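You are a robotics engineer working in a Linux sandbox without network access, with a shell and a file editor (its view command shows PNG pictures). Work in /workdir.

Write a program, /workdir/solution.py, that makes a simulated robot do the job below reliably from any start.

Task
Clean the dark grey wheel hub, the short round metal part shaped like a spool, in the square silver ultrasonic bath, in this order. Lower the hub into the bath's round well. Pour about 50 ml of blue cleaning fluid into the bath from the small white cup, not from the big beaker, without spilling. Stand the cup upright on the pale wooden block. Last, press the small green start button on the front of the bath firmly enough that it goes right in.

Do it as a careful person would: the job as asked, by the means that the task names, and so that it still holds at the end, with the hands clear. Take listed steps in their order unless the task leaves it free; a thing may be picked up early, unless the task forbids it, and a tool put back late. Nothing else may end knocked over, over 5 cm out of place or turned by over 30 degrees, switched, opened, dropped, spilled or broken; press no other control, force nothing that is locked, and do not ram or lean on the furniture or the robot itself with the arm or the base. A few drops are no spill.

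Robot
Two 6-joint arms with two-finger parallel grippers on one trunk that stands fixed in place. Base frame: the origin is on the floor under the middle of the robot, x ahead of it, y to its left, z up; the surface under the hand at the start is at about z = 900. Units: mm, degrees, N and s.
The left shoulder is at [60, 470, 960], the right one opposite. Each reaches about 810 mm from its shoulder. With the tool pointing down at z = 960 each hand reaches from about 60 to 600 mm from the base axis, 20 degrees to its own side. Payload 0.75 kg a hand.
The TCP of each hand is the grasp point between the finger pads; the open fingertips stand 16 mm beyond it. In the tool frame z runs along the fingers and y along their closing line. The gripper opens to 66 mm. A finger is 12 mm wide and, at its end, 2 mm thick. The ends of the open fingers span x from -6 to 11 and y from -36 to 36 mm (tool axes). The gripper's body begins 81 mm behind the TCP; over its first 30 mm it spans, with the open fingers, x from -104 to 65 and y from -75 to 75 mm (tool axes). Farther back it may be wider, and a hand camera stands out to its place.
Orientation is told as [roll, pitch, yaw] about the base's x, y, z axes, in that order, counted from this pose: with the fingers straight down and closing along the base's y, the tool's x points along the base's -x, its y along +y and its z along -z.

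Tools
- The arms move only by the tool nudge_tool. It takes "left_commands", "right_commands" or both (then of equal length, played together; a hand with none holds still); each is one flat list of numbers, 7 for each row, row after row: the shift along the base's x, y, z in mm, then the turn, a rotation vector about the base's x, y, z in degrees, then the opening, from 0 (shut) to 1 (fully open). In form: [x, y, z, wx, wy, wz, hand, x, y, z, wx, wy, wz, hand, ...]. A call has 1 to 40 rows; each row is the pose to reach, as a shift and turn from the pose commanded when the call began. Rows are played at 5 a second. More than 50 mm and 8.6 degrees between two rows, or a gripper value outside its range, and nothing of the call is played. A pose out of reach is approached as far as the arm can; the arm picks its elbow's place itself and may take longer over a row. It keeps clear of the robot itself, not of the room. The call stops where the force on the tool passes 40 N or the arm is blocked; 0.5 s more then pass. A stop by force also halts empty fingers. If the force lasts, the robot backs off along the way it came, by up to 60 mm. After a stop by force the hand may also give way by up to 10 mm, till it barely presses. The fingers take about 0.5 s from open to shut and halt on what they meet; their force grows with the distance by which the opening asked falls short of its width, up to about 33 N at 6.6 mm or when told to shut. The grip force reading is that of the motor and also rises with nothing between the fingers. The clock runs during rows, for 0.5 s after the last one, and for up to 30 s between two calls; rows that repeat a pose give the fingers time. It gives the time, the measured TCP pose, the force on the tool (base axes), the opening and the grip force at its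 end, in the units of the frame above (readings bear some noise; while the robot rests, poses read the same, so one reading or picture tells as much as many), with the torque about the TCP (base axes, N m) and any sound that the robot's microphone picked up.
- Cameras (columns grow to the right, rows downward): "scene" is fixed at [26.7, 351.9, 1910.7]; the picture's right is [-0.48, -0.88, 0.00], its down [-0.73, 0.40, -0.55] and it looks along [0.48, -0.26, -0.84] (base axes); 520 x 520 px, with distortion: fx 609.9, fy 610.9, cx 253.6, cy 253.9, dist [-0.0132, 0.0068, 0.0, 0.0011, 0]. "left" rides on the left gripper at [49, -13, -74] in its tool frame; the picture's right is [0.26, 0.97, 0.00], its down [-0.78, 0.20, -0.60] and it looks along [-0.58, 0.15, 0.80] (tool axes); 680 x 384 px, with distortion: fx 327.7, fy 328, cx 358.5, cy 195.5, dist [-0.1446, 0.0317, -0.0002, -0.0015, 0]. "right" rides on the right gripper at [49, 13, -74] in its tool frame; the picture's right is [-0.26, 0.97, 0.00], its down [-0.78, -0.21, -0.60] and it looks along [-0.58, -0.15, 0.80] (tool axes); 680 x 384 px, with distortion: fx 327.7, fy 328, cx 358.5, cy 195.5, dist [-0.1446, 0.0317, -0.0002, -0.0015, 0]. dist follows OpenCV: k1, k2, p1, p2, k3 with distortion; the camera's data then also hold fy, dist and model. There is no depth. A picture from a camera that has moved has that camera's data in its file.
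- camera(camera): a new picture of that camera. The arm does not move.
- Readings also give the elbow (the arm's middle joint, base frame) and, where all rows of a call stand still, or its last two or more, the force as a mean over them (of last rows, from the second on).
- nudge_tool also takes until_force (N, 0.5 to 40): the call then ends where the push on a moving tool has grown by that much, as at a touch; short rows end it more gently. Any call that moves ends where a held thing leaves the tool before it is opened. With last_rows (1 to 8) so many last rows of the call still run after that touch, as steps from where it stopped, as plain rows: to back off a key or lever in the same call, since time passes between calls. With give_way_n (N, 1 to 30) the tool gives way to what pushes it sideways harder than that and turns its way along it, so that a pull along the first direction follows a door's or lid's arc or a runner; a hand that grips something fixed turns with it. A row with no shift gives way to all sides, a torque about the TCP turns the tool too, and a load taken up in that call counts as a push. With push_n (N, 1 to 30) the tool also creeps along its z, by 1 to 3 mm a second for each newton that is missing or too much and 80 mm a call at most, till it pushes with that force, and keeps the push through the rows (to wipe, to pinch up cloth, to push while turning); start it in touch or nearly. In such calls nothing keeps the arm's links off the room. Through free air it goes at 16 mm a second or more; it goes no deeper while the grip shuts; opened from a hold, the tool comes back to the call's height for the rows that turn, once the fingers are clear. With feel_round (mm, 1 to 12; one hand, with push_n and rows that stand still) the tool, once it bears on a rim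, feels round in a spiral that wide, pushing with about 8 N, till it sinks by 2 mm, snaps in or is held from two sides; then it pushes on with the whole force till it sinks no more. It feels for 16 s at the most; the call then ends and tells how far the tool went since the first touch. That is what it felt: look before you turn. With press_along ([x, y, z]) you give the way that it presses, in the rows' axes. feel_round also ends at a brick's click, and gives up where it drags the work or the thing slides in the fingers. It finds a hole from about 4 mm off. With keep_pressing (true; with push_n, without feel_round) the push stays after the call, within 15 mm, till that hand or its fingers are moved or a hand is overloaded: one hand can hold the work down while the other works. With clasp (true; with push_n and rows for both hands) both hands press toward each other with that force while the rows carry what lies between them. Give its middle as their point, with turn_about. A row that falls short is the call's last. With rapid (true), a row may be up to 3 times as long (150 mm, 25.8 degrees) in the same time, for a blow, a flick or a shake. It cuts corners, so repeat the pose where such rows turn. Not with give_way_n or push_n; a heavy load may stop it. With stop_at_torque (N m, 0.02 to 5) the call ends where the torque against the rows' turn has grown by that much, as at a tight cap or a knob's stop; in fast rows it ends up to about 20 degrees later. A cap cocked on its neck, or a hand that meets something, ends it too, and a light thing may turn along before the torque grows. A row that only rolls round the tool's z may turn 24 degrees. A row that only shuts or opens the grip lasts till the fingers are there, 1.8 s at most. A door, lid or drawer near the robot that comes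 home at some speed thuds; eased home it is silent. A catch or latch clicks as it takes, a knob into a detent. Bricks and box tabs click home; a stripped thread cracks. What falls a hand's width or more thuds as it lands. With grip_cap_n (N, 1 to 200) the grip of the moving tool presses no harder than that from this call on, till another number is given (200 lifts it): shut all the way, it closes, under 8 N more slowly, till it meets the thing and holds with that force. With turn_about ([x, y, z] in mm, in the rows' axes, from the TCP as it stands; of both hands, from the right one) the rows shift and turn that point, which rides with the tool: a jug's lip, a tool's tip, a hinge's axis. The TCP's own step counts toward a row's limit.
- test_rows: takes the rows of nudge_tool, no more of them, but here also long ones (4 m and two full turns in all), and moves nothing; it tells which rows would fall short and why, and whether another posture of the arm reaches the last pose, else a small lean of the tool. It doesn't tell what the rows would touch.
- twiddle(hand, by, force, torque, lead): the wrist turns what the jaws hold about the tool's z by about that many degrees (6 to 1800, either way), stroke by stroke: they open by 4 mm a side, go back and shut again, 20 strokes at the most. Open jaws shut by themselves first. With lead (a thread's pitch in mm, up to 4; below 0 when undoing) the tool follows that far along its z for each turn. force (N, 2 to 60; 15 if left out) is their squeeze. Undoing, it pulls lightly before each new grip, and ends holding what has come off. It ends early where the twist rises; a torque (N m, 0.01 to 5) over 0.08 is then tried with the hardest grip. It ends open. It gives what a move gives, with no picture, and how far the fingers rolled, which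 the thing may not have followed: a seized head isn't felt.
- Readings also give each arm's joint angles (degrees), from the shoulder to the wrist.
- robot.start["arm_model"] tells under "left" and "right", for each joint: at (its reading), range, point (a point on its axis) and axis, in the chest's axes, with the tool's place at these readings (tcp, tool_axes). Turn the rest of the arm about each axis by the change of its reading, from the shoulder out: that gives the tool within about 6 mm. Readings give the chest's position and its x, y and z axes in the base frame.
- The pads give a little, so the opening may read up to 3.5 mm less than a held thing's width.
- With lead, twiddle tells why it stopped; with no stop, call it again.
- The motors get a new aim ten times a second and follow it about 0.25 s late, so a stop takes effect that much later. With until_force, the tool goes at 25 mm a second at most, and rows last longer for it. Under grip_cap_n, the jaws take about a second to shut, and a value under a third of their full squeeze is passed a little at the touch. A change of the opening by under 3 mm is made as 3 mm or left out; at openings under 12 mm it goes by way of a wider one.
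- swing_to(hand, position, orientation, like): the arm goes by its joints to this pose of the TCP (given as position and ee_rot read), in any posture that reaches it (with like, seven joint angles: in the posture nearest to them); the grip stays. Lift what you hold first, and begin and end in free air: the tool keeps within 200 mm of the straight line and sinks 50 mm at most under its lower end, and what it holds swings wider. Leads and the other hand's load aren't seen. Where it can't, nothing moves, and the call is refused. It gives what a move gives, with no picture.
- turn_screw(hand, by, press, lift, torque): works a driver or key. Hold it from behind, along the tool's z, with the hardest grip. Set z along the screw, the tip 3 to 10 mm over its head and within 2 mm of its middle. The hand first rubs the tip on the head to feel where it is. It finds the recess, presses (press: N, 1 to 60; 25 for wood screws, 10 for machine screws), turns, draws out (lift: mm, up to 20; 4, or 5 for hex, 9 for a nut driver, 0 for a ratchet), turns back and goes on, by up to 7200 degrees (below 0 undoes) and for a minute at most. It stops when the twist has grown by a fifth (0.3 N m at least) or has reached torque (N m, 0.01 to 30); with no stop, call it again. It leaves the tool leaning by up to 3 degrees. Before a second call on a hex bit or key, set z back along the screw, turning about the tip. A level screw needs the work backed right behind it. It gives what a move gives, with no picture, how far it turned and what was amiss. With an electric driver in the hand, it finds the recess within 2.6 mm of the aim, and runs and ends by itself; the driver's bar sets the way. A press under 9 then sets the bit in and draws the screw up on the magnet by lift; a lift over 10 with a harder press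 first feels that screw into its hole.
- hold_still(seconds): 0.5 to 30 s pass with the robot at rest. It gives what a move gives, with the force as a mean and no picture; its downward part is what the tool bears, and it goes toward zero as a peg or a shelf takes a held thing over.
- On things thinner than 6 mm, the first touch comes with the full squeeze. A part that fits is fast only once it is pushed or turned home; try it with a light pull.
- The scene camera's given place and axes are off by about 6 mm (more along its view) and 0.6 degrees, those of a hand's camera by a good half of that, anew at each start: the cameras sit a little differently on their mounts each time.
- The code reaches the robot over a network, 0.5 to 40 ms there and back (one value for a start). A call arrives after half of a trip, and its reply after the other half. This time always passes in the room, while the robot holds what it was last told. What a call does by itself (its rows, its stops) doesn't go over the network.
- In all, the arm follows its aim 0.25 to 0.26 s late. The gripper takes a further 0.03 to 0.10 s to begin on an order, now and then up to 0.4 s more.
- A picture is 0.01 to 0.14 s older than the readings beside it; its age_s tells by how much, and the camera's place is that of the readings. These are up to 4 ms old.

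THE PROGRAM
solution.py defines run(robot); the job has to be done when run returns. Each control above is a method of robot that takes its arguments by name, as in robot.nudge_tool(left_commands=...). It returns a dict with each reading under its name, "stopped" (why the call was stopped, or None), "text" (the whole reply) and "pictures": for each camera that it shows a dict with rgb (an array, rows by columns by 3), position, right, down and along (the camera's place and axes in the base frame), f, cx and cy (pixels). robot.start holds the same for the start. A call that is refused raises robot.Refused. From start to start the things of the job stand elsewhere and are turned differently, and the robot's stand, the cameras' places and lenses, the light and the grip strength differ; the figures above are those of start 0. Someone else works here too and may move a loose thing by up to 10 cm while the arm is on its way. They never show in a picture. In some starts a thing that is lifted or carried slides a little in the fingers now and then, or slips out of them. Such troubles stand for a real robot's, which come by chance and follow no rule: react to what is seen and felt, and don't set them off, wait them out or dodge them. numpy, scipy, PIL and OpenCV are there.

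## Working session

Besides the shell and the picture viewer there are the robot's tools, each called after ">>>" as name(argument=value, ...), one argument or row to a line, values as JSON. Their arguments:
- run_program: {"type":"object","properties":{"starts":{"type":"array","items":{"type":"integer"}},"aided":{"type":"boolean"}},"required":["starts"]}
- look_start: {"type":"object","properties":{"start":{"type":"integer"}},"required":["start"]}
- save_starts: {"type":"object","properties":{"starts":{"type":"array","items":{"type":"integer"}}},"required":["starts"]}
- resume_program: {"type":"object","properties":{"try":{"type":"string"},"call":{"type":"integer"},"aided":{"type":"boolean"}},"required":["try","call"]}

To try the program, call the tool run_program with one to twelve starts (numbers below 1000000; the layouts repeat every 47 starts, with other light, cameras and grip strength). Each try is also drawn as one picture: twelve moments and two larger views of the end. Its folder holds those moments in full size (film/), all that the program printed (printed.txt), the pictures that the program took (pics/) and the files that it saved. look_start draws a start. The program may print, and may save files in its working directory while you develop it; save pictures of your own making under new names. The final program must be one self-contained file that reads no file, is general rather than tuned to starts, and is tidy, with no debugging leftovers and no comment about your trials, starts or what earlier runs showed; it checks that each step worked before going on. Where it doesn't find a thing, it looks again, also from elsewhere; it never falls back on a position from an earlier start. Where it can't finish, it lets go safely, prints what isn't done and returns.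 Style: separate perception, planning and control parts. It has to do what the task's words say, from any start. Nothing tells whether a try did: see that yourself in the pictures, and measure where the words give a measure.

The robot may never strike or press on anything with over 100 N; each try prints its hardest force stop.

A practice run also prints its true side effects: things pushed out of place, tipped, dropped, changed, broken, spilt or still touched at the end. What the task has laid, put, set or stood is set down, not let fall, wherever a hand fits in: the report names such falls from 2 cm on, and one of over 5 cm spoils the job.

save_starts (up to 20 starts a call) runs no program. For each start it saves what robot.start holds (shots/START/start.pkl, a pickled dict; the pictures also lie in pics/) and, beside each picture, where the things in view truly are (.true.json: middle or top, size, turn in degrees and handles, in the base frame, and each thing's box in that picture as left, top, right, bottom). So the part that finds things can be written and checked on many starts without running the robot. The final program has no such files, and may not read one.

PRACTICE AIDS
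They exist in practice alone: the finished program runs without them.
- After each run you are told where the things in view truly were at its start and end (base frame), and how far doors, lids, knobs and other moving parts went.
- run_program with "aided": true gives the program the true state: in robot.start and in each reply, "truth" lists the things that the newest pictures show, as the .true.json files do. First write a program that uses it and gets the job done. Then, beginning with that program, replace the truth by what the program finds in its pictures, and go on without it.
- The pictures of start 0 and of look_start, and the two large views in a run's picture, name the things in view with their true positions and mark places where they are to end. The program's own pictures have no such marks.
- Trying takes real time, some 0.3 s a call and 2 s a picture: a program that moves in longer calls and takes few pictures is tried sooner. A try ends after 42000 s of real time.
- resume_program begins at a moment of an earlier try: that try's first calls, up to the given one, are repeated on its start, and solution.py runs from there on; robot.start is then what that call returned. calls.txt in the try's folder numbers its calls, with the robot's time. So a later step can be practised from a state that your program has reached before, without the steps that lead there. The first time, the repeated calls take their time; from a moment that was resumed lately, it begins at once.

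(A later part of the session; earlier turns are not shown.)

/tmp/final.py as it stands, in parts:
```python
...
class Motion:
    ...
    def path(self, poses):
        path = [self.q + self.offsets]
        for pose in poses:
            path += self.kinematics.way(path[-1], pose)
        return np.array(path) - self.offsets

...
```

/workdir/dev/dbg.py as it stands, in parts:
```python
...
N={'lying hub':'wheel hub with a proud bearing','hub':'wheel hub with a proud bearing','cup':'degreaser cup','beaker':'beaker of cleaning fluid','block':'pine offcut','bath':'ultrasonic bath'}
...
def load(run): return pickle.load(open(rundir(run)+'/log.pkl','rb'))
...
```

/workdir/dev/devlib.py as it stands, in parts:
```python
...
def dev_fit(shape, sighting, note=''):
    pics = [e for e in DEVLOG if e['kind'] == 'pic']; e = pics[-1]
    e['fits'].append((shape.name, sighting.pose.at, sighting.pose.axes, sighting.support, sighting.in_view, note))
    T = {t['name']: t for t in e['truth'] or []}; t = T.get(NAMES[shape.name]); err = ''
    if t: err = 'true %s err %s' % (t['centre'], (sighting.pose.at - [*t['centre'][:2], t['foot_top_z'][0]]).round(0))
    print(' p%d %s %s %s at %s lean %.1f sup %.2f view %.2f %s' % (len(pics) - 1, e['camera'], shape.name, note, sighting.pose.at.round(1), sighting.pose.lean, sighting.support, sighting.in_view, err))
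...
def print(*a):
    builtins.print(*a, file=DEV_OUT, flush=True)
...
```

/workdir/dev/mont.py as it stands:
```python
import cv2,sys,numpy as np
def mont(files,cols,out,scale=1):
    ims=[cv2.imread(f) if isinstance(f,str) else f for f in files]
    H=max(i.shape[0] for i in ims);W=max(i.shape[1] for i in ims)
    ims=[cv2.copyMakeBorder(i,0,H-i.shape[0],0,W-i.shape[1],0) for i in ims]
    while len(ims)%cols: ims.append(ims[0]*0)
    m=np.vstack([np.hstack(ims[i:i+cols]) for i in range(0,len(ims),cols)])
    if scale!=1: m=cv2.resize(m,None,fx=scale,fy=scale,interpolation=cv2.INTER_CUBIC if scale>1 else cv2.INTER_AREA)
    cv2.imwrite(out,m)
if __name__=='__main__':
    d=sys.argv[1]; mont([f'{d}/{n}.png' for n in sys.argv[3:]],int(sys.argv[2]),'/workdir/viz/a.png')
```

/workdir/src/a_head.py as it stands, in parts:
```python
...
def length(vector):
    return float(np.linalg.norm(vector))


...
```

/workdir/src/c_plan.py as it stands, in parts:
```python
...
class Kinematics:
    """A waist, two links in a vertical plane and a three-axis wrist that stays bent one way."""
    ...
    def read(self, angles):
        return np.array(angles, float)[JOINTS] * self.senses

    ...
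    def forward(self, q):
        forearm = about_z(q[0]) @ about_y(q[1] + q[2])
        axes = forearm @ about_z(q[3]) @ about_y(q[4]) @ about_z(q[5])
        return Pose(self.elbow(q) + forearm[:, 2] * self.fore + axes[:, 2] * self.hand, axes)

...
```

>>> run_program(
  starts=[3032,93,970,1047],
  aided=true,
)

```text
start 3032: the program ran to its end; ended at 187 s after 119 calls; force stops 0; side effects: none; picture: runs/046_start3032/film.png
truly, at the start (base frame, mm): wheel hub with a proud bearing middle [286.0, 90.0, 922.0], turned 144.0 degrees; ultrasonic bath middle [674.0, 178.0, 970.0], turned -84.0 degrees; degreaser cup middle [468.0, 121.0, 935.0], turned -147.0 degrees; pine offcut middle [260.0, -116.0, 917.0], turned 94.0 degrees; ultrasonic bath start button middle [575.0, 102.0, 935.0], slid to -0.0 (shut 0.0, open 4.0); beaker of cleaning fluid middle [418.0, 380.0, 965.0], turned 90.0 degrees; tarnished brass strip middle [279.0, -465.0, 906.0], turned 90.0 degrees; red charger lead middle [401.0, 565.0, 908.0]; red charger clip middle [438.0, 610.0, 946.0], turned 90.0 degrees; oily rag middle [320.0, 294.0, 902.0], its own corners [[375.0, 267.0, 901.0], [373.0, 267.0, 903.0], [265.0, 269.0, 903.0], [266.0, 269.0, 901.0]], 72% lying open; black charger clip middle [438.0, 690.0, 946.0], turned 90.0 degrees; rusty steel bar middle [338.0, -250.0, 906.0], turned -90.0 degrees; greasy sprocket middle [310.0, -700.0, 901.0], turned 90.0 degrees; car charger dial middle [597.0, 608.0, 975.0], turned to 0.0 degrees (shut 0.0, open 140.0); black charger lead middle [401.0, 735.0, 908.0]; bench polisher switch middle [565.0, -250.0, 934.0], turned to -14.0 degrees (shut -14.0, open 14.0)
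truly, at the end (base frame, mm): wheel hub with a proud bearing middle [647.0, 159.0, 996.0], turned 174.0 degrees; ultrasonic bath middle [674.0, 178.0, 970.0], turned -84.0 degrees; degreaser cup middle [260.0, -116.0, 969.0], turned -179.0 degrees; pine offcut middle [260.0, -115.0, 917.0], turned 94.0 degrees; ultrasonic bath start button middle [576.0, 102.0, 935.0], slid to -0.0 (shut 0.0, open 4.0); hub bearing middle [647.0, 159.0, 1024.0], slid to 0.0 (shut 0.0, open 9.0); rusty steel bar middle [338.0, -250.0, 906.0], turned -90.0 degrees; beaker of cleaning fluid middle [418.0, 380.0, 965.0], turned 90.0 degrees; oily rag middle [320.0, 294.0, 902.0], its own corners [[375.0, 267.0, 901.0], [373.0, 267.0, 903.0], [265.0, 269.0, 903.0], [266.0, 269.0, 901.0]], 72% lying open; ultrasonic bath plug middle [837.0, 150.0, 1080.0], turned -90.0 degrees; ultrasonic bath cord middle [824.0, 175.0, 938.0]; speaker strip middle [763.0, 109.0, 1315.0], turned -97.0 degrees; bench polisher switch middle [565.0, -250.0, 934.0], turned to -14.0 degrees (shut -14.0, open 14.0); wire wheel and mop middle [638.0, -250.0, 1030.0], turned to 0.0 degrees (shut 0.0, open 360.0); speaker strips drawer middle [767.0, 98.0, 1323.0], slid to 0.0 (shut 0.0, open 115.0); earth strip middle [760.0, 226.0, 1315.0], turned -95.0 degrees
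truly, parts that move: ultrasonic bath start button slides from 0 (shut) to 4 (open) mm: -0 at the start, -0 to 4 on the way, -0 at the end; car charger dial turns from 0 (shut) to 140 (open) degrees: 0 at the start, 0 to 0 on the way, 0 at the end; bench polisher switch turns from -14 (shut) to 14 (open) degrees: -14 at the start, -14 to -14 on the way, -14 at the end; wire wheel and mop turns from 0 (shut) to 360 (open) degrees: 0 at the start, 0 to 0 on the way, 0 at the end; hub bearing slides from 0 (shut) to 9 (open) mm: 0 at the start, 0 to 0 on the way, 0 at the end; earth strips drawer slides from 0 (shut) to 115 (open) mm: 0 at the start, 0 to 0 on the way, 0 at the end; bell strips drawer slides from 0 (shut) to 115 (open) mm: 0 at the start, 0 to 0 on the way, 0 at the end; speaker strips drawer slides from 0 (shut) to 115 (open) mm: 0 at the start, 0 to 0 on the way, 0 at the end
  closed on 29.2
SETBACK 104.5 the cup sits badly in the fingers
POUR t 164.6 V 79.2 last 68.6
LEFT 29.7 poured 49.5 t 173.0
PRESS 0 [ 1.5 -2.6 -2.7] True [-18.1, 15.5, -0.1] t 184.8
DONE t 186.8

start 93: the program ran to its end; ended at 186 s after 134 calls; force stops 0; side effects: none; picture: runs/046_start93/film.png
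truly, at the start (base frame, mm): wheel hub with a proud bearing middle [266.0, -3.0, 922.0], turned 79.0 degrees; ultrasonic bath middle [612.0, -110.0, 970.0], turned -110.0 degrees; degreaser cup middle [409.0, 2.0, 935.0], turned -55.0 degrees; pine offcut middle [418.0, -153.0, 917.0], turned -86.0 degrees; ultrasonic bath start button middle [490.0, -135.0, 935.0], slid to -0.0 (shut 0.0, open 4.0); black charger clip middle [438.0, 490.0, 946.0], turned 90.0 degrees; rusty steel bar middle [338.0, -450.0, 906.0], turned -90.0 degrees; red charger clip middle [438.0, 410.0, 946.0], turned 90.0 degrees; black charger lead middle [401.0, 535.0, 908.0]; red charger lead middle [401.0, 365.0, 908.0]; tarnished brass strip middle [279.0, -665.0, 906.0], turned 90.0 degrees; bench polisher switch middle [565.0, -450.0, 934.0], turned to -14.0 degrees (shut -14.0, open 14.0); car charger dial middle [597.0, 408.0, 975.0], turned to 0.0 degrees (shut 0.0, open 140.0); wire wheel and mop middle [638.0, -450.0, 1030.0], turned to 0.0 degrees (shut 0.0, open 360.0); beaker of cleaning fluid middle [418.0, 180.0, 965.0], turned 90.0 degrees; car battery charger middle [678.0, 450.0, 983.0], turned -90.0 degrees
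truly, at the end (base frame, mm): wheel hub with a proud bearing middle [592.0, -81.0, 996.0], turned 103.0 degrees; ultrasonic bath middle [612.0, -110.0, 970.0], turned -110.0 degrees; degreaser cup middle [430.0, -184.0, 969.0], turned -36.0 degrees; pine offcut middle [418.0, -153.0, 917.0], turned -86.0 degrees; ultrasonic bath start button middle [490.0, -135.0, 935.0], slid to -0.0 (shut 0.0, open 4.0); hub bearing middle [592.0, -81.0, 1024.0], slid to 0.0 (shut 0.0, open 9.0); red charger clip middle [438.0, 410.0, 946.0], turned 90.0 degrees; red charger lead middle [401.0, 365.0, 908.0]; oily rag middle [320.0, 94.0, 902.0], its own corners [[375.0, 67.0, 901.0], [373.0, 67.0, 903.0], [265.0, 69.0, 903.0], [266.0, 69.0, 901.0]], 72% lying open; beaker of cleaning fluid middle [418.0, 180.0, 965.0], turned 90.0 degrees; black charger lead middle [401.0, 535.0, 908.0]; car charger dial middle [597.0, 408.0, 975.0], turned to 0.0 degrees (shut 0.0, open 140.0); ultrasonic bath cord middle [789.0, -107.0, 946.0]; bench polisher switch middle [565.0, -450.0, 934.0], turned to -14.0 degrees (shut -14.0, open 14.0); rusty steel bar middle [338.0, -450.0, 906.0], turned -90.0 degrees; wire wheel and mop middle [638.0, -450.0, 1030.0], turned to 0.0 degrees (shut 0.0, open 360.0)
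truly, parts that move: ultrasonic bath start button slides from 0 (shut) to 4 (open) mm: -0 at the start, -0 to 4 on the way, -0 at the end; bench polisher switch turns from -14 (shut) to 14 (open) degrees: -14 at the start, -14 to -14 on the way, -14 at the end; car charger dial turns from 0 (shut) to 140 (open) degrees: 0 at the start, 0 to 0 on the way, 0 at the end; wire wheel and mop turns from 0 (shut) to 360 (open) degrees: 0 at the start, 0 to 0 on the way, 0 at the end; hub bearing slides from 0 (shut) to 9 (open) mm: 0 at the start, 0 to 0 on the way, 0 at the end; speaker strips drawer slides from 0 (shut) to 115 (open) mm: 0 at the start, 0 to 0 on the way, 0 at the end; earth strips drawer slides from 0 (shut) to 115 (open) mm: 0 at the start, 0 to 0 on the way, 0 at the end; lamp strips drawer slides from 0 (shut) to 115 (open) mm: 0 at the start, 0 to 0 on the way, 0 at the end
SETBACK 44.2 the hub is no longer where it was
  closed on 29.2
SETBACK 73.5 the hub sits badly in the fingers
  closed on 29.2
POUR t 158.2 V 84.1 last 66.8
LEFT 32.7 poured 51.4 t 164.9
PRESS 0 [ 0.2  1.5 -0.8] True [-18.2, -14.8, -1.3] t 184.3
DONE t 186.2

start 970: the program ran to its end; ended at 167 s after 123 calls; force stops 0; side effects: hub shell was dropped, not set down; picture: runs/046_start970/film.png
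truly, at the start (base frame, mm): wheel hub with a proud bearing middle [345.0, 171.0, 922.0], turned -84.0 degrees; ultrasonic bath middle [698.0, 168.0, 970.0], turned -102.0 degrees; degreaser cup middle [352.0, 262.0, 935.0], turned 179.0 degrees; pine offcut middle [438.0, 1.0, 917.0], turned -80.0 degrees; ultrasonic bath start button middle [580.0, 127.0, 935.0], slid to -0.0 (shut 0.0, open 4.0); tarnished brass strip middle [329.0, -415.0, 906.0], turned 90.0 degrees; beaker of cleaning fluid middle [468.0, 430.0, 965.0], turned 90.0 degrees; oily rag middle [370.0, 344.0, 902.0], its own corners [[425.0, 317.0, 901.0], [423.0, 317.0, 903.0], [315.0, 319.0, 903.0], [316.0, 319.0, 901.0]], 72% lying open; greasy sprocket middle [360.0, -650.0, 901.0], turned 90.0 degrees; red charger lead middle [451.0, 615.0, 908.0]; red charger clip middle [488.0, 660.0, 946.0], turned 90.0 degrees; hub bearing middle [345.0, 171.0, 950.0], slid to 0.0 (shut 0.0, open 9.0); rusty steel bar middle [388.0, -200.0, 906.0], turned -90.0 degrees; black charger lead middle [451.0, 785.0, 908.0]; drill chuck middle [568.0, -800.0, 1243.0], turned to 0.0 degrees (shut 0.0, open 360.0); car charger dial middle [647.0, 658.0, 975.0], turned to 0.0 degrees (shut 0.0, open 140.0)
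truly, at the end (base frame, mm): wheel hub with a proud bearing middle [667.0, 185.0, 1007.0], turned 71.0 degrees; ultrasonic bath middle [702.0, 167.0, 970.0], turned -101.0 degrees; degreaser cup middle [439.0, -1.0, 969.0], turned 163.0 degrees; pine offcut middle [438.0, 1.0, 917.0], turned -80.0 degrees; ultrasonic bath start button middle [585.0, 123.0, 935.0], slid to -0.0 (shut 0.0, open 4.0); tarnished brass strip middle [329.0, -415.0, 906.0], turned 90.0 degrees; oily rag middle [370.0, 344.0, 902.0], its own corners [[425.0, 317.0, 901.0], [423.0, 317.0, 903.0], [315.0, 319.0, 903.0], [316.0, 319.0, 901.0]], 72% lying open; beaker of cleaning fluid middle [468.0, 430.0, 965.0], turned 90.0 degrees; rusty steel bar middle [388.0, -200.0, 906.0], turned -90.0 degrees; ultrasonic bath cord middle [865.0, 168.0, 943.0]; ultrasonic bath plug middle [887.0, 200.0, 1080.0], turned -90.0 degrees; bench polisher switch middle [615.0, -200.0, 934.0], turned to -14.0 degrees (shut -14.0, open 14.0); wire wheel and mop middle [688.0, -200.0, 1030.0], turned to 0.0 degrees (shut 0.0, open 360.0); greasy sprocket middle [360.0, -650.0, 901.0], turned 90.0 degrees; speaker strips drawer middle [817.0, 148.0, 1323.0], slid to 0.0 (shut 0.0, open 115.0); earth strips drawer middle [817.0, 262.0, 1323.0], slid to 0.0 (shut 0.0, open 115.0)
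truly, parts that move: ultrasonic bath start button slides from 0 (shut) to 4 (open) mm: -0 at the start, -0 to 4 on the way, -0 at the end; hub bearing slides from 0 (shut) to 9 (open) mm: 0 at the start, 0 to 0 on the way, 0 at the end; drill chuck turns from 0 (shut) to 360 (open) degrees: 0 at the start, 0 to 0 on the way, 0 at the end; car charger dial turns from 0 (shut) to 140 (open) degrees: 0 at the start, 0 to 0 on the way, 0 at the end; earth strips drawer slides from 0 (shut) to 115 (open) mm: 0 at the start, 0 to 0 on the way, 0 at the end; speaker strips drawer slides from 0 (shut) to 115 (open) mm: 0 at the start, 0 to 0 on the way, 0 at the end; speaker relays drawer slides from 0 (shut) to 115 (open) mm: 0 at the start, 0 to 0 on the way, 0 at the end; lamp strips drawer slides from 0 (shut) to 115 (open) mm: 0 at the start, 0 to 0 on the way, 0 at the end
  closed on 31.2
  closed on 30.8
  closed on 34.8
SETBACK 78.0 stopped in row 12 (left hand): the held thing left the tool; the commanded pose is now the measured one
POUR t 146.3 V 79.5 last 68.4
LEFT 31.9 poured 47.6 t 153.9
PRESS 0 [ 3.1  0.1 -6.6] True [-22.3, 15.5, -1.2] t 164.7
DONE t 166.6

start 1047: the program ran to its end; ended at 211 s after 167 calls; force stops 0; side effects: none; picture: runs/046_start1047/film.png
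truly, at the start (base frame, mm): wheel hub with a proud bearing middle [311.0, 75.0, 922.0], turned 130.0 degrees; ultrasonic bath middle [643.0, 134.0, 970.0], turned -108.0 degrees; degreaser cup middle [446.0, 16.0, 935.0], turned 5.0 degrees; pine offcut middle [497.0, -145.0, 917.0], turned -77.0 degrees; ultrasonic bath start button middle [522.0, 104.0, 935.0], slid to -0.0 (shut 0.0, open 4.0); tarnished brass strip middle [329.0, -465.0, 906.0], turned 90.0 degrees; beaker of cleaning fluid middle [468.0, 380.0, 965.0], turned 90.0 degrees; red charger lead middle [451.0, 565.0, 908.0]; red charger clip middle [488.0, 610.0, 946.0], turned 90.0 degrees; oily rag middle [370.0, 294.0, 902.0], its own corners [[425.0, 267.0, 901.0], [423.0, 267.0, 903.0], [315.0, 269.0, 903.0], [316.0, 269.0, 901.0]], 72% lying open; rusty steel bar middle [388.0, -250.0, 906.0], turned -90.0 degrees; greasy sprocket middle [360.0, -700.0, 901.0], turned 90.0 degrees; black charger lead middle [451.0, 735.0, 908.0]; car charger dial middle [647.0, 608.0, 975.0], turned to 0.0 degrees (shut 0.0, open 140.0); bench polisher switch middle [615.0, -250.0, 934.0], turned to -14.0 degrees (shut -14.0, open 14.0); hub bearing middle [311.0, 75.0, 950.0], slid to 0.0 (shut 0.0, open 9.0)
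truly, at the end (base frame, mm): wheel hub with a proud bearing middle [630.0, 101.0, 996.0], turned 171.0 degrees; ultrasonic bath middle [646.0, 133.0, 970.0], turned -107.0 degrees; degreaser cup middle [483.0, -116.0, 969.0], turned -11.0 degrees; pine offcut middle [497.0, -145.0, 917.0], turned -77.0 degrees; ultrasonic bath start button middle [526.0, 101.0, 935.0], slid to -0.0 (shut 0.0, open 4.0); hub bearing middle [630.0, 101.0, 1024.0], slid to 0.0 (shut 0.0, open 9.0); oily rag middle [370.0, 294.0, 902.0], its own corners [[425.0, 267.0, 901.0], [423.0, 267.0, 903.0], [315.0, 269.0, 903.0], [316.0, 269.0, 901.0]], 72% lying open; beaker of cleaning fluid middle [468.0, 380.0, 965.0], turned 90.0 degrees; tarnished brass strip middle [329.0, -465.0, 906.0], turned 90.0 degrees; rusty steel bar middle [388.0, -250.0, 906.0], turned -90.0 degrees; ultrasonic bath cord middle [832.0, 120.0, 942.0]; bench polisher switch middle [615.0, -250.0, 934.0], turned to -14.0 degrees (shut -14.0, open 14.0); wire wheel and mop middle [688.0, -250.0, 1030.0], turned to 0.0 degrees (shut 0.0, open 360.0); ultrasonic bath plug middle [887.0, 150.0, 1080.0], turned -90.0 degrees; greasy sprocket middle [360.0, -700.0, 901.0], turned 90.0 degrees
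truly, parts that move: ultrasonic bath start button slides from 0 (shut) to 4 (open) mm: -0 at the start, -0 to 4 on the way, -0 at the end; car charger dial turns from 0 (shut) to 140 (open) degrees: 0 at the start, 0 to 0 on the way, 0 at the end; bench polisher switch turns from -14 (shut) to 14 (open) degrees: -14 at the start, -14 to -14 on the way, -14 at the end; hub bearing slides from 0 (shut) to 9 (open) mm: 0 at the start, 0 to 0 on the way, 0 at the end; earth strips drawer slides from 0 (shut) to 115 (open) mm: 0 at the start, 0 to 0 on the way, 0 at the end; speaker strips drawer slides from 0 (shut) to 115 (open) mm: 0 at the start, 0 to 0 on the way, 0 at the end; speaker relays drawer slides from 0 (shut) to 115 (open) mm: 0 at the start, 0 to 0 on the way, 0 at the end; wire wheel and mop turns from 0 (shut) to 360 (open) degrees: 0 at the start, 0 to 0 on the way, 0 at the end
  closed on 31.1
  closed on 31.1
  closed on 29.2
SETBACK 58.9 the hub sits badly in the fingers
  closed on 31.1
  closed on 30.8
  closed on 29.2
POUR t 183.8 V 81.8 last 67.6
LEFT 32.5 poured 49.3 t 193.2
PRESS 0 [ 2.1 -1.1 -4. ] True [-18.2, 14.8, 2.2] t 208.9
DONE t 210.9
```

```bash
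cd /workdir && grep -v offsets runs/046_start970/out.txt | sed -n 8,60p | cut -c1-190; grep -h "closed on" runs/04*/out.txt runs/03[6-9]*/out.txt | awk '{print $3}' | sort -n | uniq -c | tr '\n' ';'
```

```text
 p4 left bath  at [699.6 164.5 900.9] lean 0.5 sup 0.88 view 0.89 true [698.0, 168.0, 970.0] err [ 2. -4.  1.]
 p5 right bath note at [724.9 142.3 887.5] lean 1.4 sup 0.82 view 1.00 true [698.0, 168.0, 970.0] err [ 27. -26. -13.]
 p6 left hub  at [342.9 169.7 899.4] lean 0.8 sup 0.78 view 1.00 true [345.0, 171.0, 922.0] err [-2. -1. -1.]
 p7 left cup  at [353.4 268.  896.1] lean 2.6 sup 0.71 view 0.87 true [352.0, 262.0, 935.0] err [ 1.  6. -4.]
  fluid 77.85866002115365
 p8 left hub  at [336.9 165.9 903.6] lean 1.5 sup 0.86 view 0.79 true [345.0, 171.0, 922.0] err [-8. -5.  4.]
 p9 left hub  at [337.9 170.5 901.2] lean 0.2 sup 0.79 view 0.75 true [345.0, 171.0, 922.0] err [-7. -1.  1.]
 p10 left hub  at [339.4 168.9 900.2] lean 0.1 sup 0.85 view 0.80 true [346.0, 170.0, 922.0] err [-7. -1.  0.]
  off [-0.8 -0.9  0.8] pinch 7.560975609756097
 p11 left hub  at [340.9 168.1 899.5] lean 0.1 sup 0.88 view 0.81 true [347.0, 169.0, 922.0] err [-6. -1. -0.]
  off [-0.8 -1.9  0.9] pinch 7.560975609756097
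 p12 left hub  at [341.5 166.5 900.7] lean 0.2 sup 0.86 view 0.82 true [348.0, 167.0, 922.0] err [-7. -1.  1.]
  off [-0.7  1.8  1.1] pinch 7.317073170731707
 p13 left hub  at [340.7 166.7 900.1] lean 0.1 sup 0.86 view 0.79 true [347.0, 167.0, 922.0] err [-6. -0.  0.]
  off [0.8 1.  1.2] pinch 8.292682926829269
  closed on 31.2
 p14 left hub  at [341.3 166.5 899.4] lean 0.3 sup 0.87 view 0.75 true [348.0, 167.0, 922.0] err [-7. -0. -1.]
 p15 left hub  at [342.7 166.  899.6] lean 0.5 sup 0.91 view 0.83 true [348.0, 166.0, 922.0] err [-5.  0. -0.]
  off [-1.4  0.1  1. ] pinch 7.073170731707316
 p16 left hub  at [344.  164.2 900.3] lean 0.3 sup 0.89 view 0.81 true [349.0, 165.0, 922.0] err [-5. -1.  0.]
  off [ 0.1 -0.4  1. ] pinch 8.048780487804878
  closed on 30.8
 p17 left hub  at [343.5 164.1 900.5] lean 0.5 sup 0.86 view 0.75 true [349.0, 165.0, 922.0] err [-5. -1.  0.]
 p18 left hub  at [344.1 164.3 899.9] lean 0.0 sup 0.86 view 0.80 true [350.0, 164.0, 923.0] err [-6.  0. -0.]
  off [-0.3 -0.7  0.8] pinch 7.804878048780488
  closed on 34.8
width 34.8 23.3
 p19 left hub held at [343.8 165.7 924.5] lean 0.3 sup 0.84 view 0.72 true [350.0, 165.0, 947.0] err [-6.  1.  1.]
     grip [ 1.   3.5 64.5] tilt 35.8 width 29.2 t 69.9 pinch 7.560975609756097
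  low way [array([518., 205., 989.])]
 p20 left hub held at [519.9 203.9 920.8] lean 1.3 sup 0.81 view 0.72 true [524.0, 205.0, 944.0] err [-4. -1. -0.]
     grip [ 1.1  3.3 64.6] tilt 36.1 width 29.2 t 73.0 pinch 7.560975609756097
  !! 77.2 {'stopped': 'stopped in row 12 (left hand): the held thing left the tool; the commanded pose is now the measured one'}
Setback: stopped in row 12 (left hand): the held thing left the tool; the commanded pose is now the measured one
SETBACK 78.0 stopped in row 12 (left hand): the held thing left the tool; the commanded pose is now the measured one
 p21 left hub  at [683.1 199.2 946.8] lean 1.6 sup 0.38 view 1.00 true [663.0, 186.0, 1007.0] err [ 20.  13. -16.]
 p22 left hub  at [719.2 182.3 950. ] lean 0.7 sup 0.38 view 1.00 true [663.0, 186.0, 1007.0] err [ 56.  -4. -13.]
 p23 scene hub  at [596.5 247.  900. ] lean 0.0 sup 0.37 view 1.00 true [663.0, 186.0, 1007.0] err [-67.  61. -63.]
 p24 left block  at [433.2   1.1 899.4] lean 0.7 sup 1.00 view 1.00 true [438.0, 1.0, 917.0] err [-5.  0. -1.]
 p25 right block note at [456.7 -11.3 891.5] lean 0.5 sup 0.90 view 1.00 true [438.0, 1.0, 917.0] err [ 19. -12.  -9.]
 p26 left bath  at [697.1 165.9 899.9] lean 0.2 sup 0.71 view 0.79 true [698.0, 168.0, 970.0] err [-1. -2. -0.]
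 p27 right bath note at [725.4 140.  887.2] lean 1.5 sup 0.85 view 1.00 true [698.0, 168.0, 970.0] err [ 27. -28. -13.]
 p28 left cup  at [349.9 262.9 901.7] lean 0.5 sup 0.88 view 1.00 true [352.0, 262.0, 935.0] err [-2.  1.  2.]
  fluid 74.93160252769489
 p29 left cup  at [347.1 261.7 900.1] lean 0.8 sup 0.81 view 1.00 true [352.0, 262.0, 935.0] err [-5. -0.  0.]
  fluid 76.17108017305095
 p30 left cup  at [348.8 262.4 899.5] lean 1.6 sup 0.54 view 0.73 true [352.0, 262.0, 935.0] err [-3.  0. -0.]
  fluid 75.17900623428912
  off [-2.   0.9 -0.8]
 p31 left cup  at [348.2 261.2 900.9] lean 0.2 sup 0.95 view 0.68 true [352.0, 262.0, 935.0] err [-4. -1.  1.]
  fluid 75.86807295918733
  off [ 1.7  0.  -0.3]
 p32 left cup  at [348.4 262.3 900.3] lean 0.3 sup 0.99 view 0.58 true [352.0, 262.0, 935.0] err [-4.  0.  0.]
      2 28.9;      8 29.0;     13 29.1;     22 29.2;     13 29.3;      4 29.4;      1 29.5;      1 29.6;      1 29.7;      3 30.0;      2 30.1;      3 30.2;      2 30.3;      3 30.4;      1 30.5;      2 30.6;      1 30.7;     12 30.8;      4 30.9;      6 31.0;     14 31.1;     18 31.2;     10 31.3;      2 31.4;      1 31.5;      2 31.6;      1 34.6;      2 34.8;
```

```bash
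cd /workdir && cat dev/mvs.py; python3 dev/mvs.py 046_start970 55 80 2>&1 | cut -c1-200 | tail -40; cat dev/dbg.py | head -30
```

```text
# mvs.py run t0 t1
exec(open('/workdir/dev/dbg.py').read())
s0=pickle.load(open('/workdir/shots/0/start.pkl','rb')); K=Kinematics(s0,'left')
for e in load(sys.argv[1]):
    if e['kind']=='move' and e['side']=='left' and float(sys.argv[2])<=e['reply']['t']<=float(sys.argv[3]):
        r=e['reply']; T=K.forward(e['q']+e['offsets']); C=K.forward(e['cmd'][-1]+e['offsets'])
        print(r['t'],len(e['cmd']),'at',T.at.round(0),'cmd-at',(C.at-T.at).round(0),'q',e['q'].round(0),'lead',(e['cmd'][-1]-e['q']).round(1),'F',r.get('left_force'),'w',r['left_width'],(r['stopped'] or '')[:22],r.get('heard') or '')
Traceback (most recent call last):
  File "/workdir/dev/mvs.py", line 4, in <module>
    for e in load(sys.argv[1]):
             ~~~~^^^^^^^^^^^^^
  File "<string>", line 22, in load
  File "<string>", line 21, in rundir
ValueError: invalid literal for int() with base 10: '046_start970'
import sys,json,pickle,time,glob
sys.path.insert(0,'/workdir/dev')
from mont import mont
exec(''.join(open(f).read() for f in sorted(glob.glob('/workdir/src/*.py'))))
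np.set_printoptions(linewidth=200,suppress=True)
N={'lying hub':'wheel hub with a proud bearing','hub':'wheel hub with a proud bearing','cup':'degreaser cup','beaker':'beaker of cleaning fluid','block':'pine offcut','bath':'ultrasonic bath'}
SH={s.name:s for s in (HUB,LYING_HUB,CUP,BEAKER,BLOCK,BATH)}
def draw(v,outline_of,pose,size=380,crop=True,gamma=1,im=None):
    o=outline_of(pose.local(v.pose.at)); px,n=trace(v,pose,o); off,st=nearest_edges(v,px,n,o[:,6].astype(int),2); ok=(abs(off)<1)&(st>FAINT_EDGE); sh=v.shows(px)
    if im is None: im=(255*(v.rgb[...,::-1]/255)**gamma).astype('uint8')
    if crop and sh.any():
        c=(px[sh].max(0)+px[sh].min(0))/2; h=(px[sh].max(0)-px[sh].min(0)).max()*.65; s=size/2/h; M=np.array([[s,0,size/2-s*c[0]],[0,s,size/2-s*c[1]]])
        im=cv2.warpAffine(im,M,(size,size),flags=cv2.INTER_CUBIC); px=px@M[:,:2].T+M[:,2]
    im=im.copy()
    for p,k,s in zip(px,ok,sh): cv2.circle(im,(int(p[0]*16),int(p[1]*16)),20,(255,128,0) if not s else (0,255,0) if k else (0,0,255),-1,cv2.LINE_AA,4)
    return im
def layout(i):
    s0=pickle.load(open(f'/workdir/shots/{i}/start.pkl','rb'))
    T={t['name']:t for c in('scene','left') for t in json.load(open(f'/workdir/shots/{i}/pics/000_{c}.true.json'))['things']}
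    return s0,{sh:standing(*T[N[sh.name]]['centre'][:2],900,T[N[sh.name]]['yaw']+(90 if sh is BATH else 0)) for sh in (HUB,CUP,BEAKER,BLOCK,BATH)}
def rundir(run): return run if '/' in str(run) else sorted(glob.glob('/workdir/runs/%03d_start%s'%(int(str(run).split('.')[0]),str(run).split('.')[1] if '.' in str(run) else '*')))[0]
def load(run): return pickle.load(open(rundir(run)+'/log.pkl','rb'))
def pics(run): return [e for e in load(run) if e['kind']=='pic']
def view_of(e):
    p=dict(e['pic']); p['rgb']=cv2.imdecode(p['rgb'],1); v=View(p); v.pose=Pose(*e['pose'])
    if e['camera']!='scene': hide_fingers(v,Pose(*e['tool']),e['width'])
    return v
def sheet(ims,cols,out='/workdir/viz/a.png',scale=1):
    h=max(i.shape[0] for i in ims); w=max(i.shape[1] for i in ims); rows=-(-len(ims)//cols); S=np.zeros((rows*h,cols*w,3),np.uint8)
    for k,i in enumerate(ims): S[k//cols*h:k//cols*h+i.shape[0],k%cols*w:k%cols*w+i.shape[1]]=i
```

```bash
cd /workdir && cat dev/hubtrack.py; for d in runs/03[0-9]_* runs/04[0-9]_*; do f=$d/printed.txt; n=$(grep -c "left the tool\|hub has sl\|hub sits" $f); if [ $n -gt 0 ]; then echo "$d: $(grep "left the tool\|hub has sl\|hub sits" $f | cut -c1-48 | tr '\n' '|')"; fi; done; ls -d runs/03[0-9]_* runs/04[0-9]_* | cut -c6-8 | uniq -c | tr '\n' ' '
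```

```text
exec(open('/workdir/dev/dbg.py').read())
for run in sys.argv[1:]:
    t=0; last=None; out=[]
    for e in load(run):
        if e['kind']=='move': t=e['reply']['t']
        if e['kind']=='pic':
            h={x['name']:x for x in e['truth'] or []}.get(N['hub'])
            if h and (last is None or length(np.subtract(h['centre'],last))>2):
                last=h['centre']; out.append('t%.0f %s y%.0f/%s'%(t,np.array(last).astype(int),h['yaw'],h.get('tilt')))
    print(run,' | '.join(out[:28]))
runs/030_start110: SETBACK 47.5 stopped in row 7 (left hand): the h|
runs/031_start59: SETBACK 40.1 the hub sits badly in the fingers|
runs/032_start44: Setback: stopped in row 21 (left hand): the held|
runs/036_start950: SETBACK 43.4 stopped in row 4 (left hand): the h|
runs/038_start952: SETBACK 39.9 stopped in row 1 (left hand): the h|
runs/038_start973: SETBACK 51.4 stopped in row 7 (left hand): the h|
runs/041_start1006: SETBACK 124.9 stopped in row 2 (left hand): the |
runs/041_start1009: SETBACK 153.8 stopped in row 6 (left hand): the |
runs/042_start1012: SETBACK 170.9 the hub sits badly in the fingers|SETBACK 218.4 stopped in row 7 (left hand): the |
runs/042_start1015: SETBACK 118.7 stopped in row 23 (left hand): the|
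runs/042_start1021: SETBACK 133.3 stopped in row 7 (left hand): the |
runs/043_start1024: SETBACK 52.3 the hub sits badly in the fingers|
runs/043_start1028: SETBACK 78.1 stopped in row 15 (left hand): the |
runs/043_start1036: SETBACK 55.9 stopped in row 13 (left hand): the |
runs/044_start3012: Setback: stopped in row 4 (left hand): the held |Setback: the hub has slipped out|
runs/044_start3027: Setback: the hub sits badly in the fingers|
runs/046_start1047: SETBACK 58.9 the hub sits badly in the fingers|
runs/046_start93: SETBACK 73.5 the hub sits badly in the fingers|
runs/046_start970: SETBACK 78.0 stopped in row 12 (left hand): the |
      8 030       2 031       7 032       1 034       6 035      12 036      12 038       1 039       4 040       4 041       6 042      12 043      10 044       1 045       4 046 grep: runs/034_start46/printed.txt: No such file or directory
bash: [: -gt: unary operator expected
```

```bash
cd /workdir && for r in 030_start110 036_start950 038_start952 038_start973 043_start1028 043_start1036 046_start970 031_start59 043_start1024 046_start1047 046_start93 038_start955 035_start93; do echo "== $r"; grep -h "grip \[\|SETBACK\|closed on" runs/$r/out.txt | awk '!/width 5|width 6/' | sed 's/  */ /g; s/stopped in row/row/; s/(left hand): the held thing left the tool.*/LOST/' | cut -c1-70 | tr '\n' '|'; echo; done
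```

```text
== 030_start110
 grip [-1.1 1. 64.5] tilt 35.8 width 29.3 t 36.3 pinch 7.5609756097560| grip [-1.1 1.1 64.4] tilt 35.8 width 29.3 t 40.5 pinch 7.804878048780| grip [-1. 0.9 70.3] tilt 35.5 width 29.0 t 43.6 pinch 1.9512195121951|SETBACK 47.5 row 7 LOST|
== 036_start950
 closed on 30.9| closed on 29.1|SETBACK 43.4 row 4 LOST| closed on 30.6| closed on 29.2| grip [-1.3 0.8 63.4] tilt 26.1 width 29.2 t 85.5 pinch 8.536585365853| grip [-1.3 0.8 63.3] tilt 26.1 width 29.2 t 88.1 pinch 8.780487804878| grip [-1.4 0.8 63.3] tilt 26.1 width 29.2 t 91.0 pinch 8.780487804878| grip [-1.8 1. 63.5] tilt 26.7 width 29.2 t 94.6 pinch 8.2926829268292|
== 038_start952
 closed on 29.1| grip [-3.2 1.6 64. ] tilt 35.5 width 29.8 t 37.6 pinch 8.292682926829|SETBACK 39.9 row 1 LOST| closed on 29.1| grip [-1.5 1.9 63.8] tilt 36.1 width 29.1 t 80.7 pinch 8.780487804878| grip [-1.5 1.9 63.9] tilt 35.9 width 29.1 t 83.8 pinch 9.024390243902| grip [-1.7 2.2 63.8] tilt 36.0 width 29.1 t 87.4 pinch 9.024390243902| grip [-2.1 2.6 63.8] tilt 38.0 width 29.1 t 91.6 pinch 8.780487804878|
== 038_start973
 closed on 31.3| closed on 29.2| grip [ 0.1 -0. 63.6] tilt 25.9 width 29.2 t 45.0 pinch 9.268292682926| grip [ 0.1 0. 63.5] tilt 25.9 width 29.2 t 48.0 pinch 9.2682926829268|SETBACK 51.4 row 7 LOST|SETBACK 87.0 the hub is nowhere to be seen|SETBACK 123.6 the hub is nowhere to be seen|SETBACK 160.5 the hub is nowhere to be seen|SETBACK 197.3 the hub is nowhere to be seen|
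== 043_start1028
SETBACK 29.9 the hub is no longer where it was| closed on 31.2| closed on 30.2| closed on 29.2| grip [ 0.3 2.8 63.6] tilt 36.0 width 29.2 t 72.9 pinch 9.024390243902|SETBACK 78.1 row 15 LOST| closed on 31.2| closed on 30.2| closed on 29.2| grip [-3.4 0.8 63.7] tilt 35.4 width 29.2 t 148.2 pinch 8.29268292682| grip [-3.4 0.8 63.7] tilt 35.3 width 29.2 t 149.6 pinch 8.29268292682| grip [-3.6 0.9 63.5] tilt 35.4 width 29.2 t 154.5 pinch 8.53658536585| grip [-3.8 0.9 63.5] tilt 35.5 width 29.2 t 158.9 pinch 8.29268292682|
== 043_start1036
 closed on 31.3| closed on 29.2| grip [-3.4 2.2 63.6] tilt 35.7 width 29.2 t 48.7 pinch 8.048780487804| grip [-3.3 2.3 63.6] tilt 35.6 width 29.2 t 51.4 pinch 8.048780487804|SETBACK 55.9 row 13 LOST|
== 046_start970
 closed on 31.2| closed on 30.8| closed on 34.8| grip [ 1. 3.5 64.5] tilt 35.8 width 29.2 t 69.9 pinch 7.5609756097560| grip [ 1.1 3.3 64.6] tilt 36.1 width 29.2 t 73.0 pinch 7.560975609756|SETBACK 78.0 row 12 LOST|
== 031_start59
 grip [-2. 2.5 63.4] tilt 35.6 width 29.0 t 37.0 pinch 9.0243902439024| grip [-2.1 2.6 68.1] tilt 35.9 width 28.7 t 40.1 pinch 4.146341463414|SETBACK 40.1 the hub sits badly in the fingers| grip [-3.7 1.1 63.5] tilt 35.4 width 31.0 t 72.7 pinch 8.292682926829| grip [-3.6 1. 63.5] tilt 35.2 width 31.0 t 74.4 pinch 8.2926829268292| grip [-3.8 1.1 63.3] tilt 35.4 width 31.0 t 78.0 pinch 8.536585365853| grip [-3.1 1. 62.9] tilt 37.0 width 31.0 t 82.4 pinch 9.5121951219512|
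== 043_start1024
 closed on 29.3| grip [-0.9 1.8 63.9] tilt 35.7 width 29.3 t 49.6 pinch 8.536585365853| grip [-0.6 1. 68.9] tilt 34.1 width 29.3 t 52.3 pinch 3.4146341463414|SETBACK 52.3 the hub sits badly in the fingers| closed on 29.6| grip [-0.3 0.5 64. ] tilt 35.8 width 29.3 t 86.3 pinch 7.317073170731| grip [-0.4 0.5 64.1] tilt 35.9 width 29.3 t 87.9 pinch 7.317073170731| grip [-0.4 0.5 64. ] tilt 36.0 width 29.3 t 91.3 pinch 7.317073170731| grip [-0.7 0.8 63.9] tilt 36.8 width 29.3 t 95.4 pinch 7.560975609756|
== 046_start1047
 closed on 31.1| closed on 31.1| closed on 29.2| grip [-0.9 2.5 64.1] tilt 35.7 width 29.2 t 55.5 pinch 8.536585365853| grip [-0.6 2.1 68.5] tilt 34.5 width 28.9 t 58.9 pinch 4.390243902439|SETBACK 58.9 the hub sits badly in the fingers| closed on 31.1| closed on 30.8| closed on 29.2| grip [-2.9 2. 64. ] tilt 36.1 width 29.2 t 117.3 pinch 8.048780487804| grip [-2.9 2.1 64. ] tilt 35.9 width 29.2 t 118.5 pinch 8.04878048780| grip [-3.1 2.3 63.8] tilt 36.1 width 29.2 t 123.6 pinch 8.04878048780| grip [-3.7 2.6 63.8] tilt 37.9 width 29.2 t 129.1 pinch 7.80487804878|
== 046_start93
SETBACK 44.2 the hub is no longer where it was| closed on 29.2| grip [-4.2 -0.9 63.7] tilt 35.7 width 29.2 t 70.8 pinch 7.80487804878| grip [-4.4 -1. 67.4] tilt 35.6 width 29.2 t 73.5 pinch 4.146341463414|SETBACK 73.5 the hub sits badly in the fingers| closed on 29.2| grip [-2.3 -3.3 63.9] tilt 35.6 width 29.2 t 104.0 pinch 7.8048780487| grip [-2.2 -3.3 63.8] tilt 35.6 width 29.2 t 105.5 pinch 8.0487804878| grip [-2.3 -3.6 63.6] tilt 35.9 width 29.2 t 109.8 pinch 8.0487804878| grip [-2.5 -3.9 63.7] tilt 37.3 width 29.2 t 113.8 pinch 7.8048780487|
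== 038_start955
 closed on 31.4| closed on 29.0| grip [-4.3 2.9 63.5] tilt 41.0 width 29.0 t 45.8 pinch 8.048780487804| grip [-4.3 3. 63.5] tilt 41.0 width 29.0 t 50.8 pinch 8.0487804878048| grip [-4.6 3.1 63.4] tilt 41.0 width 29.0 t 54.0 pinch 7.804878048780| grip [-4.9 3.4 66. ] tilt 42.6 width 29.0 t 58.6 pinch 5.121951219512|
== 035_start93
SETBACK 37.2 the hub is no longer where it was| closed on 31.3| closed on 30.6| closed on 29.2| grip [-2.4 -3.7 63.7] tilt 35.5 width 29.2 t 81.3 pinch 7.80487804878| grip [-2.5 -3.8 63.7] tilt 35.3 width 29.2 t 83.6 pinch 7.56097560975| grip [-3. -4.7 68.1] tilt 38.0 width 29.2 t 87.9 pinch 2.926829268292| grip [-3.1 -4.9 68. ] tilt 39.2 width 29.2 t 92.0 pinch 2.92682926829|SETBACK 171.1 there is no way to pour into the well|
```

```bash
cd /workdir && python3 dev/mvs.py 46.970 66 80 | cut -c1-200; python3 dev/mvs.py 43.1036 46 58 | cut -c1-200; python3 dev/mvs.py 38.973 44 53 | cut -c1-200
cat > /tmp/p.py <<'EOF'
exec(open('/workdir/dev/dbg.py').read())
s0=pickle.load(open('/workdir/shots/0/start.pkl','rb')); K=Kinematics(s0,'left')
for run in sys.argv[1:]:
    for e in load(run):
        if e['kind']=='move' and 'left the tool' in (e['reply']['stopped'] or ''):
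            print(run,e['reply']['stopped'][:20],'sag',e['sag'].round(1),'fr',e['friction'].round(1),'off',e['offsets'].round(1))
            for i,c in enumerate(e['cmd']):
                T=K.forward(c-e['sag']+e['offsets']); print('  ',i+1,T.at.round(0),'tilt %.0f'%(180-T.lean),c.round(0))
EOF
python3 /tmp/p.py 46.970 43.1036
```

```text
66.1 2 at [344. 169. 970.] cmd-at [1. 0. 1.] q [-31.   7. 106. -38.  63.  93.] lead [ 0.3 -0.2  0.2 -0.6 -0.2  0.5] F [2.8, -1.8, 6.1] w 39.8  
67.0 2 at [345. 168. 963.] cmd-at [ 0.  1. -2.] q [-31.   8. 106. -39.  62.  95.] lead [ 0.2 -0.   0.5 -0.3 -0.5  0.3] F [4.0, -0.6, 13.1] w 39.8  
68.6 4 at [345. 168. 964.] cmd-at [ 0.  1. -2.] q [-31.   8. 106. -40.  62.  95.] lead [ 0.1  0.1  0.3  0.1 -0.3  0.3] F [3.3, -1.6, 12.4] w 34.8  
69.9 4 at [345. 169. 989.] cmd-at [ 1. -2. 23.] q [-31.   6. 103. -38.  66.  92.] lead [ 0.1 -2.4 -1.  -0.5  0.4 -0.1] F [-0.4, -0.8, -12.8] w 29.2  
73.0 12 at [518. 204. 985.] cmd-at [ 5. -0. 14.] q [-30.  14.  94.  -0.  37.   0.] lead [ 0.2 -0.9 -0.6  0.3 -0.8 -0.6] F [-14.4, 7.3, -4.2] w 29.2  
77.2 12 at [ 632.  194. 1148.] cmd-at [-1.  3.  5.] q [-29.  41.  20.  11.  77. -19.] lead [ 0.1 -2.5  4.2  0.5 -2.4 -0.4] F [-8.8, 5.1, -5.2] w 0.0 stopped in row 12 (lef 
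78.0 1 at [ 630.  196. 1160.] cmd-at [-2.  2. 11.] q [-29.  41.  18.  11.  78. -19.] lead [ 0.  -1.8  1.8  0.2 -1.3 -0.4] F [-15.0, 8.7, -8.2] w 0.0  
80.0 2 at [ 628.  197. 1166.] cmd-at [0. 1. 5.] q [-29.  41.  16.  11.  79. -19.] lead [ 0.  -2.2  3.8  0.3 -2.5 -0.5] F [3.6, -1.5, 5.6] w 66.0  
47.4 4 at [299. 141. 964.] cmd-at [-1.  0. -3.] q [-61.  -5. 123.  28.  33. -43.] lead [-0.1  0.4 -0.  -0.   0.2 -0.1] F [-0.3, -0.9, 10.6] w 29.2  
48.7 4 at [298. 142. 987.] cmd-at [ 2. -4. 23.] q [-61.  -7. 120.  24.  38. -38.] lead [-0.  -2.  -1.4 -0.   0.2  0.1] F [0.7, -0.4, -13.3] w 29.2  
51.4 10 at [456. 118. 986.] cmd-at [ 4. -2. 11.] q [-42.  13.  94.   1.  37.   0.] lead [ 0.1 -0.4 -1.1 -0.1 -0.1 -0. ] F [-13.1, 10.7, -6.2] w 29.2  
55.2 13 at [ 626.  203. 1142.] cmd-at [1. 0. 7.] q [-25.  35.  32.  -2.  73.   4.] lead [ 0.1 -0.1 -0.8  0.  -0.2 -0.3] F [-22.6, 9.5, -13.8] w 0.0 stopped in row 13 (lef 
55.9 1 at [ 627.  203. 1141.] cmd-at [-4.  3. 19.] q [-25.  35.  32.  -2.  72.   4.] lead [ 0.1 -1.3 -0.7  0.   0.2 -0.1] F [17.0, -8.5, 11.6] w 0.0  
57.2 2 at [ 627.  203. 1141.] cmd-at [-4.  2. 19.] q [-25.  35.  32.  -1.  72.   4.] lead [ 0.1 -1.3 -0.8 -0.1  0.3 -0.1] F [18.3, -9.5, 11.9] w 65.9  
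45.0 4 at [288. 115. 988.] cmd-at [ 1. -3. 24.] q [-62.  -0. 109.  14.  49. -27.] lead [-0.1 -2.4 -0.9  0.1  0.  -0.1] F [0.7, -2.4, -12.1] w 29.2  
48.0 11 at [322. 279. 988.] cmd-at [ 0.  2. 11.] q [-43. -19. 128.  17.  48. -34.] lead [ 0.3 -1.9 -0.   0.1 -0.1 -0. ] F [10.2, -9.5, -2.2] w 29.2  
50.7 14 at [ 390.  247. 1136.] cmd-at [179. -60.   6.] q [-39. -10.  92.  12.  70. -24.] lead [  7.4  32.1 -39.2  -2.1  -3.9   5.7] F [2.4, -3.0, 4.1] w 0.0 stopped in row 7 (left thud
51.4 1 at [ 390.  247. 1136.] cmd-at [ 0.  1. 10.] q [-39. -10.  92.  12.  70. -24.] lead [ 0.2 -0.8 -0.5 -0.1 -0.4  0.2] F [-0.6, -1.0, -0.9] w 0.0  
52.7 2 at [ 390.  248. 1136.] cmd-at [-0.  1. 10.] q [-39. -10.  92.  12.  70. -24.] lead [ 0.2 -0.8 -0.5 -0.2 -0.4  0.2] F [-4.0, 1.9, -4.1] w 65.9  
46.970 stopped in row 12 (l sag [ 0.  -1.9 -0.   0.2 -0.5 -0.3] fr [0.1 1.  0.6 0.1 0.3 0.3] off [-0.  -0.  -0.  -0.3  0.9  0.4]
   1 [ 519.  205. 1017.] tilt 36 [-30.  10.  91.  -0.  40.  -0.]
   2 [ 519.  206. 1040.] tilt 36 [-30.   9.  87.  -0.  44.  -0.]
   3 [ 518.  206. 1070.] tilt 36 [-30.   8.  83.  -0.  50.  -0.]
   4 [ 517.  207. 1106.] tilt 36 [-30.   8.  76.   0.  57.  -1.]
   5 [ 522.  204. 1127.] tilt 34 [-30.  11.  67.   0.  65.  -1.]
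   6 [ 558.  199. 1129.] tilt 36 [-30.  18.  57.   4.  66.  -8.]
   7 [ 588.  196. 1130.] tilt 38 [-29.  24.  48.   7.  67. -13.]
   8 [ 609.  195. 1130.] tilt 40 [-29.  29.  40.   9.  69. -16.]
   9 [ 622.  194. 1131.] tilt 41 [-29.  33.  33.  11.  71. -18.]
   10 [ 630.  194. 1131.] tilt 41 [-29.  36.  28.  11.  73. -19.]
   11 [ 635.  194. 1131.] tilt 41 [-29.  38.  24.  12.  74. -19.]
   12 [ 635.  194. 1131.] tilt 41 [-29.  38.  24.  12.  74. -19.]
43.1036 stopped in row 13 (l sag [ 0.1 -1.3 -0.4  0.1 -0.2 -0.3] fr [0.1 0.9 0.6 0.2 0.1 0.3] off [ 0.  -0.  -0.  -0.6 -0.3 -0.6]
   1 [ 457.  118. 1017.] tilt 37 [-41.  10.  91.   1.  40.   0.]
   2 [ 457.  118. 1039.] tilt 37 [-41.   9.  88.   1.  44.   0.]
   3 [ 456.  118. 1066.] tilt 37 [-41.   9.  83.   1.  49.   0.]
   4 [ 455.  119. 1099.] tilt 37 [-41.   8.  77.   1.  56.   0.]
   5 [ 459.  116. 1121.] tilt 35 [-41.  11.  69.   1.  63.   0.]
   6 [ 488.  127. 1131.] tilt 36 [-38.  14.  63.   0.  65.   1.]
   7 [ 527.  144. 1131.] tilt 37 [-34.  18.  57.  -1.  66.   2.]
   8 [ 561.  162. 1132.] tilt 38 [-31.  22.  51.  -1.  67.   3.]
   9 [ 590.  180. 1132.] tilt 39 [-28.  26.  46.  -2.  68.   4.]
   10 [ 612.  196. 1132.] tilt 40 [-26.  29.  40.  -2.  69.   4.]
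   11 [ 625.  203. 1132.] tilt 40 [-24.  32.  35.  -2.  71.   4.]
   12 [ 629.  201. 1132.] tilt 40 [-25.  35.  31.  -2.  73.   4.]
   13 [ 629.  201. 1132.] tilt 40 [-25.  35.  31.  -2.  73.   4.]
```

```bash
cd /workdir && cat > /tmp/p.py <<'EOF'
exec(open('/workdir/dev/dbg.py').read())
import os
for d in sorted(glob.glob('/workdir/runs/04[36]_*')+glob.glob('/workdir/runs/038_*')):
    if not os.path.exists(d+'/log.pkl'): continue
    out=[]
    for e in load(d):
        if e['kind']=='pic' and any(f[0]=='hub' and f[5]=='held' for f in e['fits']):
            T={x['name']:x for x in e['truth'] or []}; h=T.get(N['hub']); b=T.get(N['bath'])
            if h and h['foot_top_z'][0]>1000: out.append((h['foot_top_z'][0], b and round(length(np.subtract(h['centre'],b['centre'])[:2])), h.get('tilt')))
    print(os.path.basename(d),out)
EOF
python3 /tmp/p.py; grep -n "" runs/046_start970/calls.txt | sed -n 62,72p | cut -c1-160
```

```text
038_start32 [(1058.0, 8, 11)]
038_start941 [(1062.0, 4, 13)]
038_start952 [(1067.0, 54, 5)]
038_start955 [(1067.0, 66, 2)]
038_start958 [(1064.0, 26, 7)]
038_start961 [(1058.0, 8, 11)]
038_start964 [(1070.0, 51, 7)]
038_start967 [(1071.0, 56, 7)]
038_start970 [(1065.0, 55, 8)]
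038_start973 []
038_start976 [(1063.0, 34, 10)]
038_start979 [(1070.0, 53, 3)]
043_start1024 [(1069.0, 45, 4)]
043_start1025 [(1065.0, 29, 6)]
043_start1027 [(1050.0, 8, 11)]
043_start1028 [(1068.0, 45, 2)]
043_start1030 [(1061.0, 2, 13)]
043_start1031 [(1066.0, 47, 1)]
043_start1033 [(1058.0, 6, 11)]
043_start1036 []
043_start1040 [(1064.0, 26, 13)]
043_start1047 [(1063.0, 4, 13)]
043_start1050 [(1067.0, 61, 6)]
043_start973 [(1061.0, 6, 13)]
046_start1047 [(1056.0, 4, 11)]
046_start3032 [(1071.0, 58, 4)]
046_start93 [(1060.0, 0, 12)]
046_start970 []
62:62 67.0 s nudge_tool
63:63 67.0 s camera
64:64 68.6 s nudge_tool
65:65 69.9 s nudge_tool
66:66 69.9 s camera
67:67 73.0 s nudge_tool
68:68 73.0 s camera
69:69 77.2 s nudge_tool
70:70 78.0 s swing_to
71:71 80.0 s nudge_tool
72:72 83.1 s nudge_tool
```

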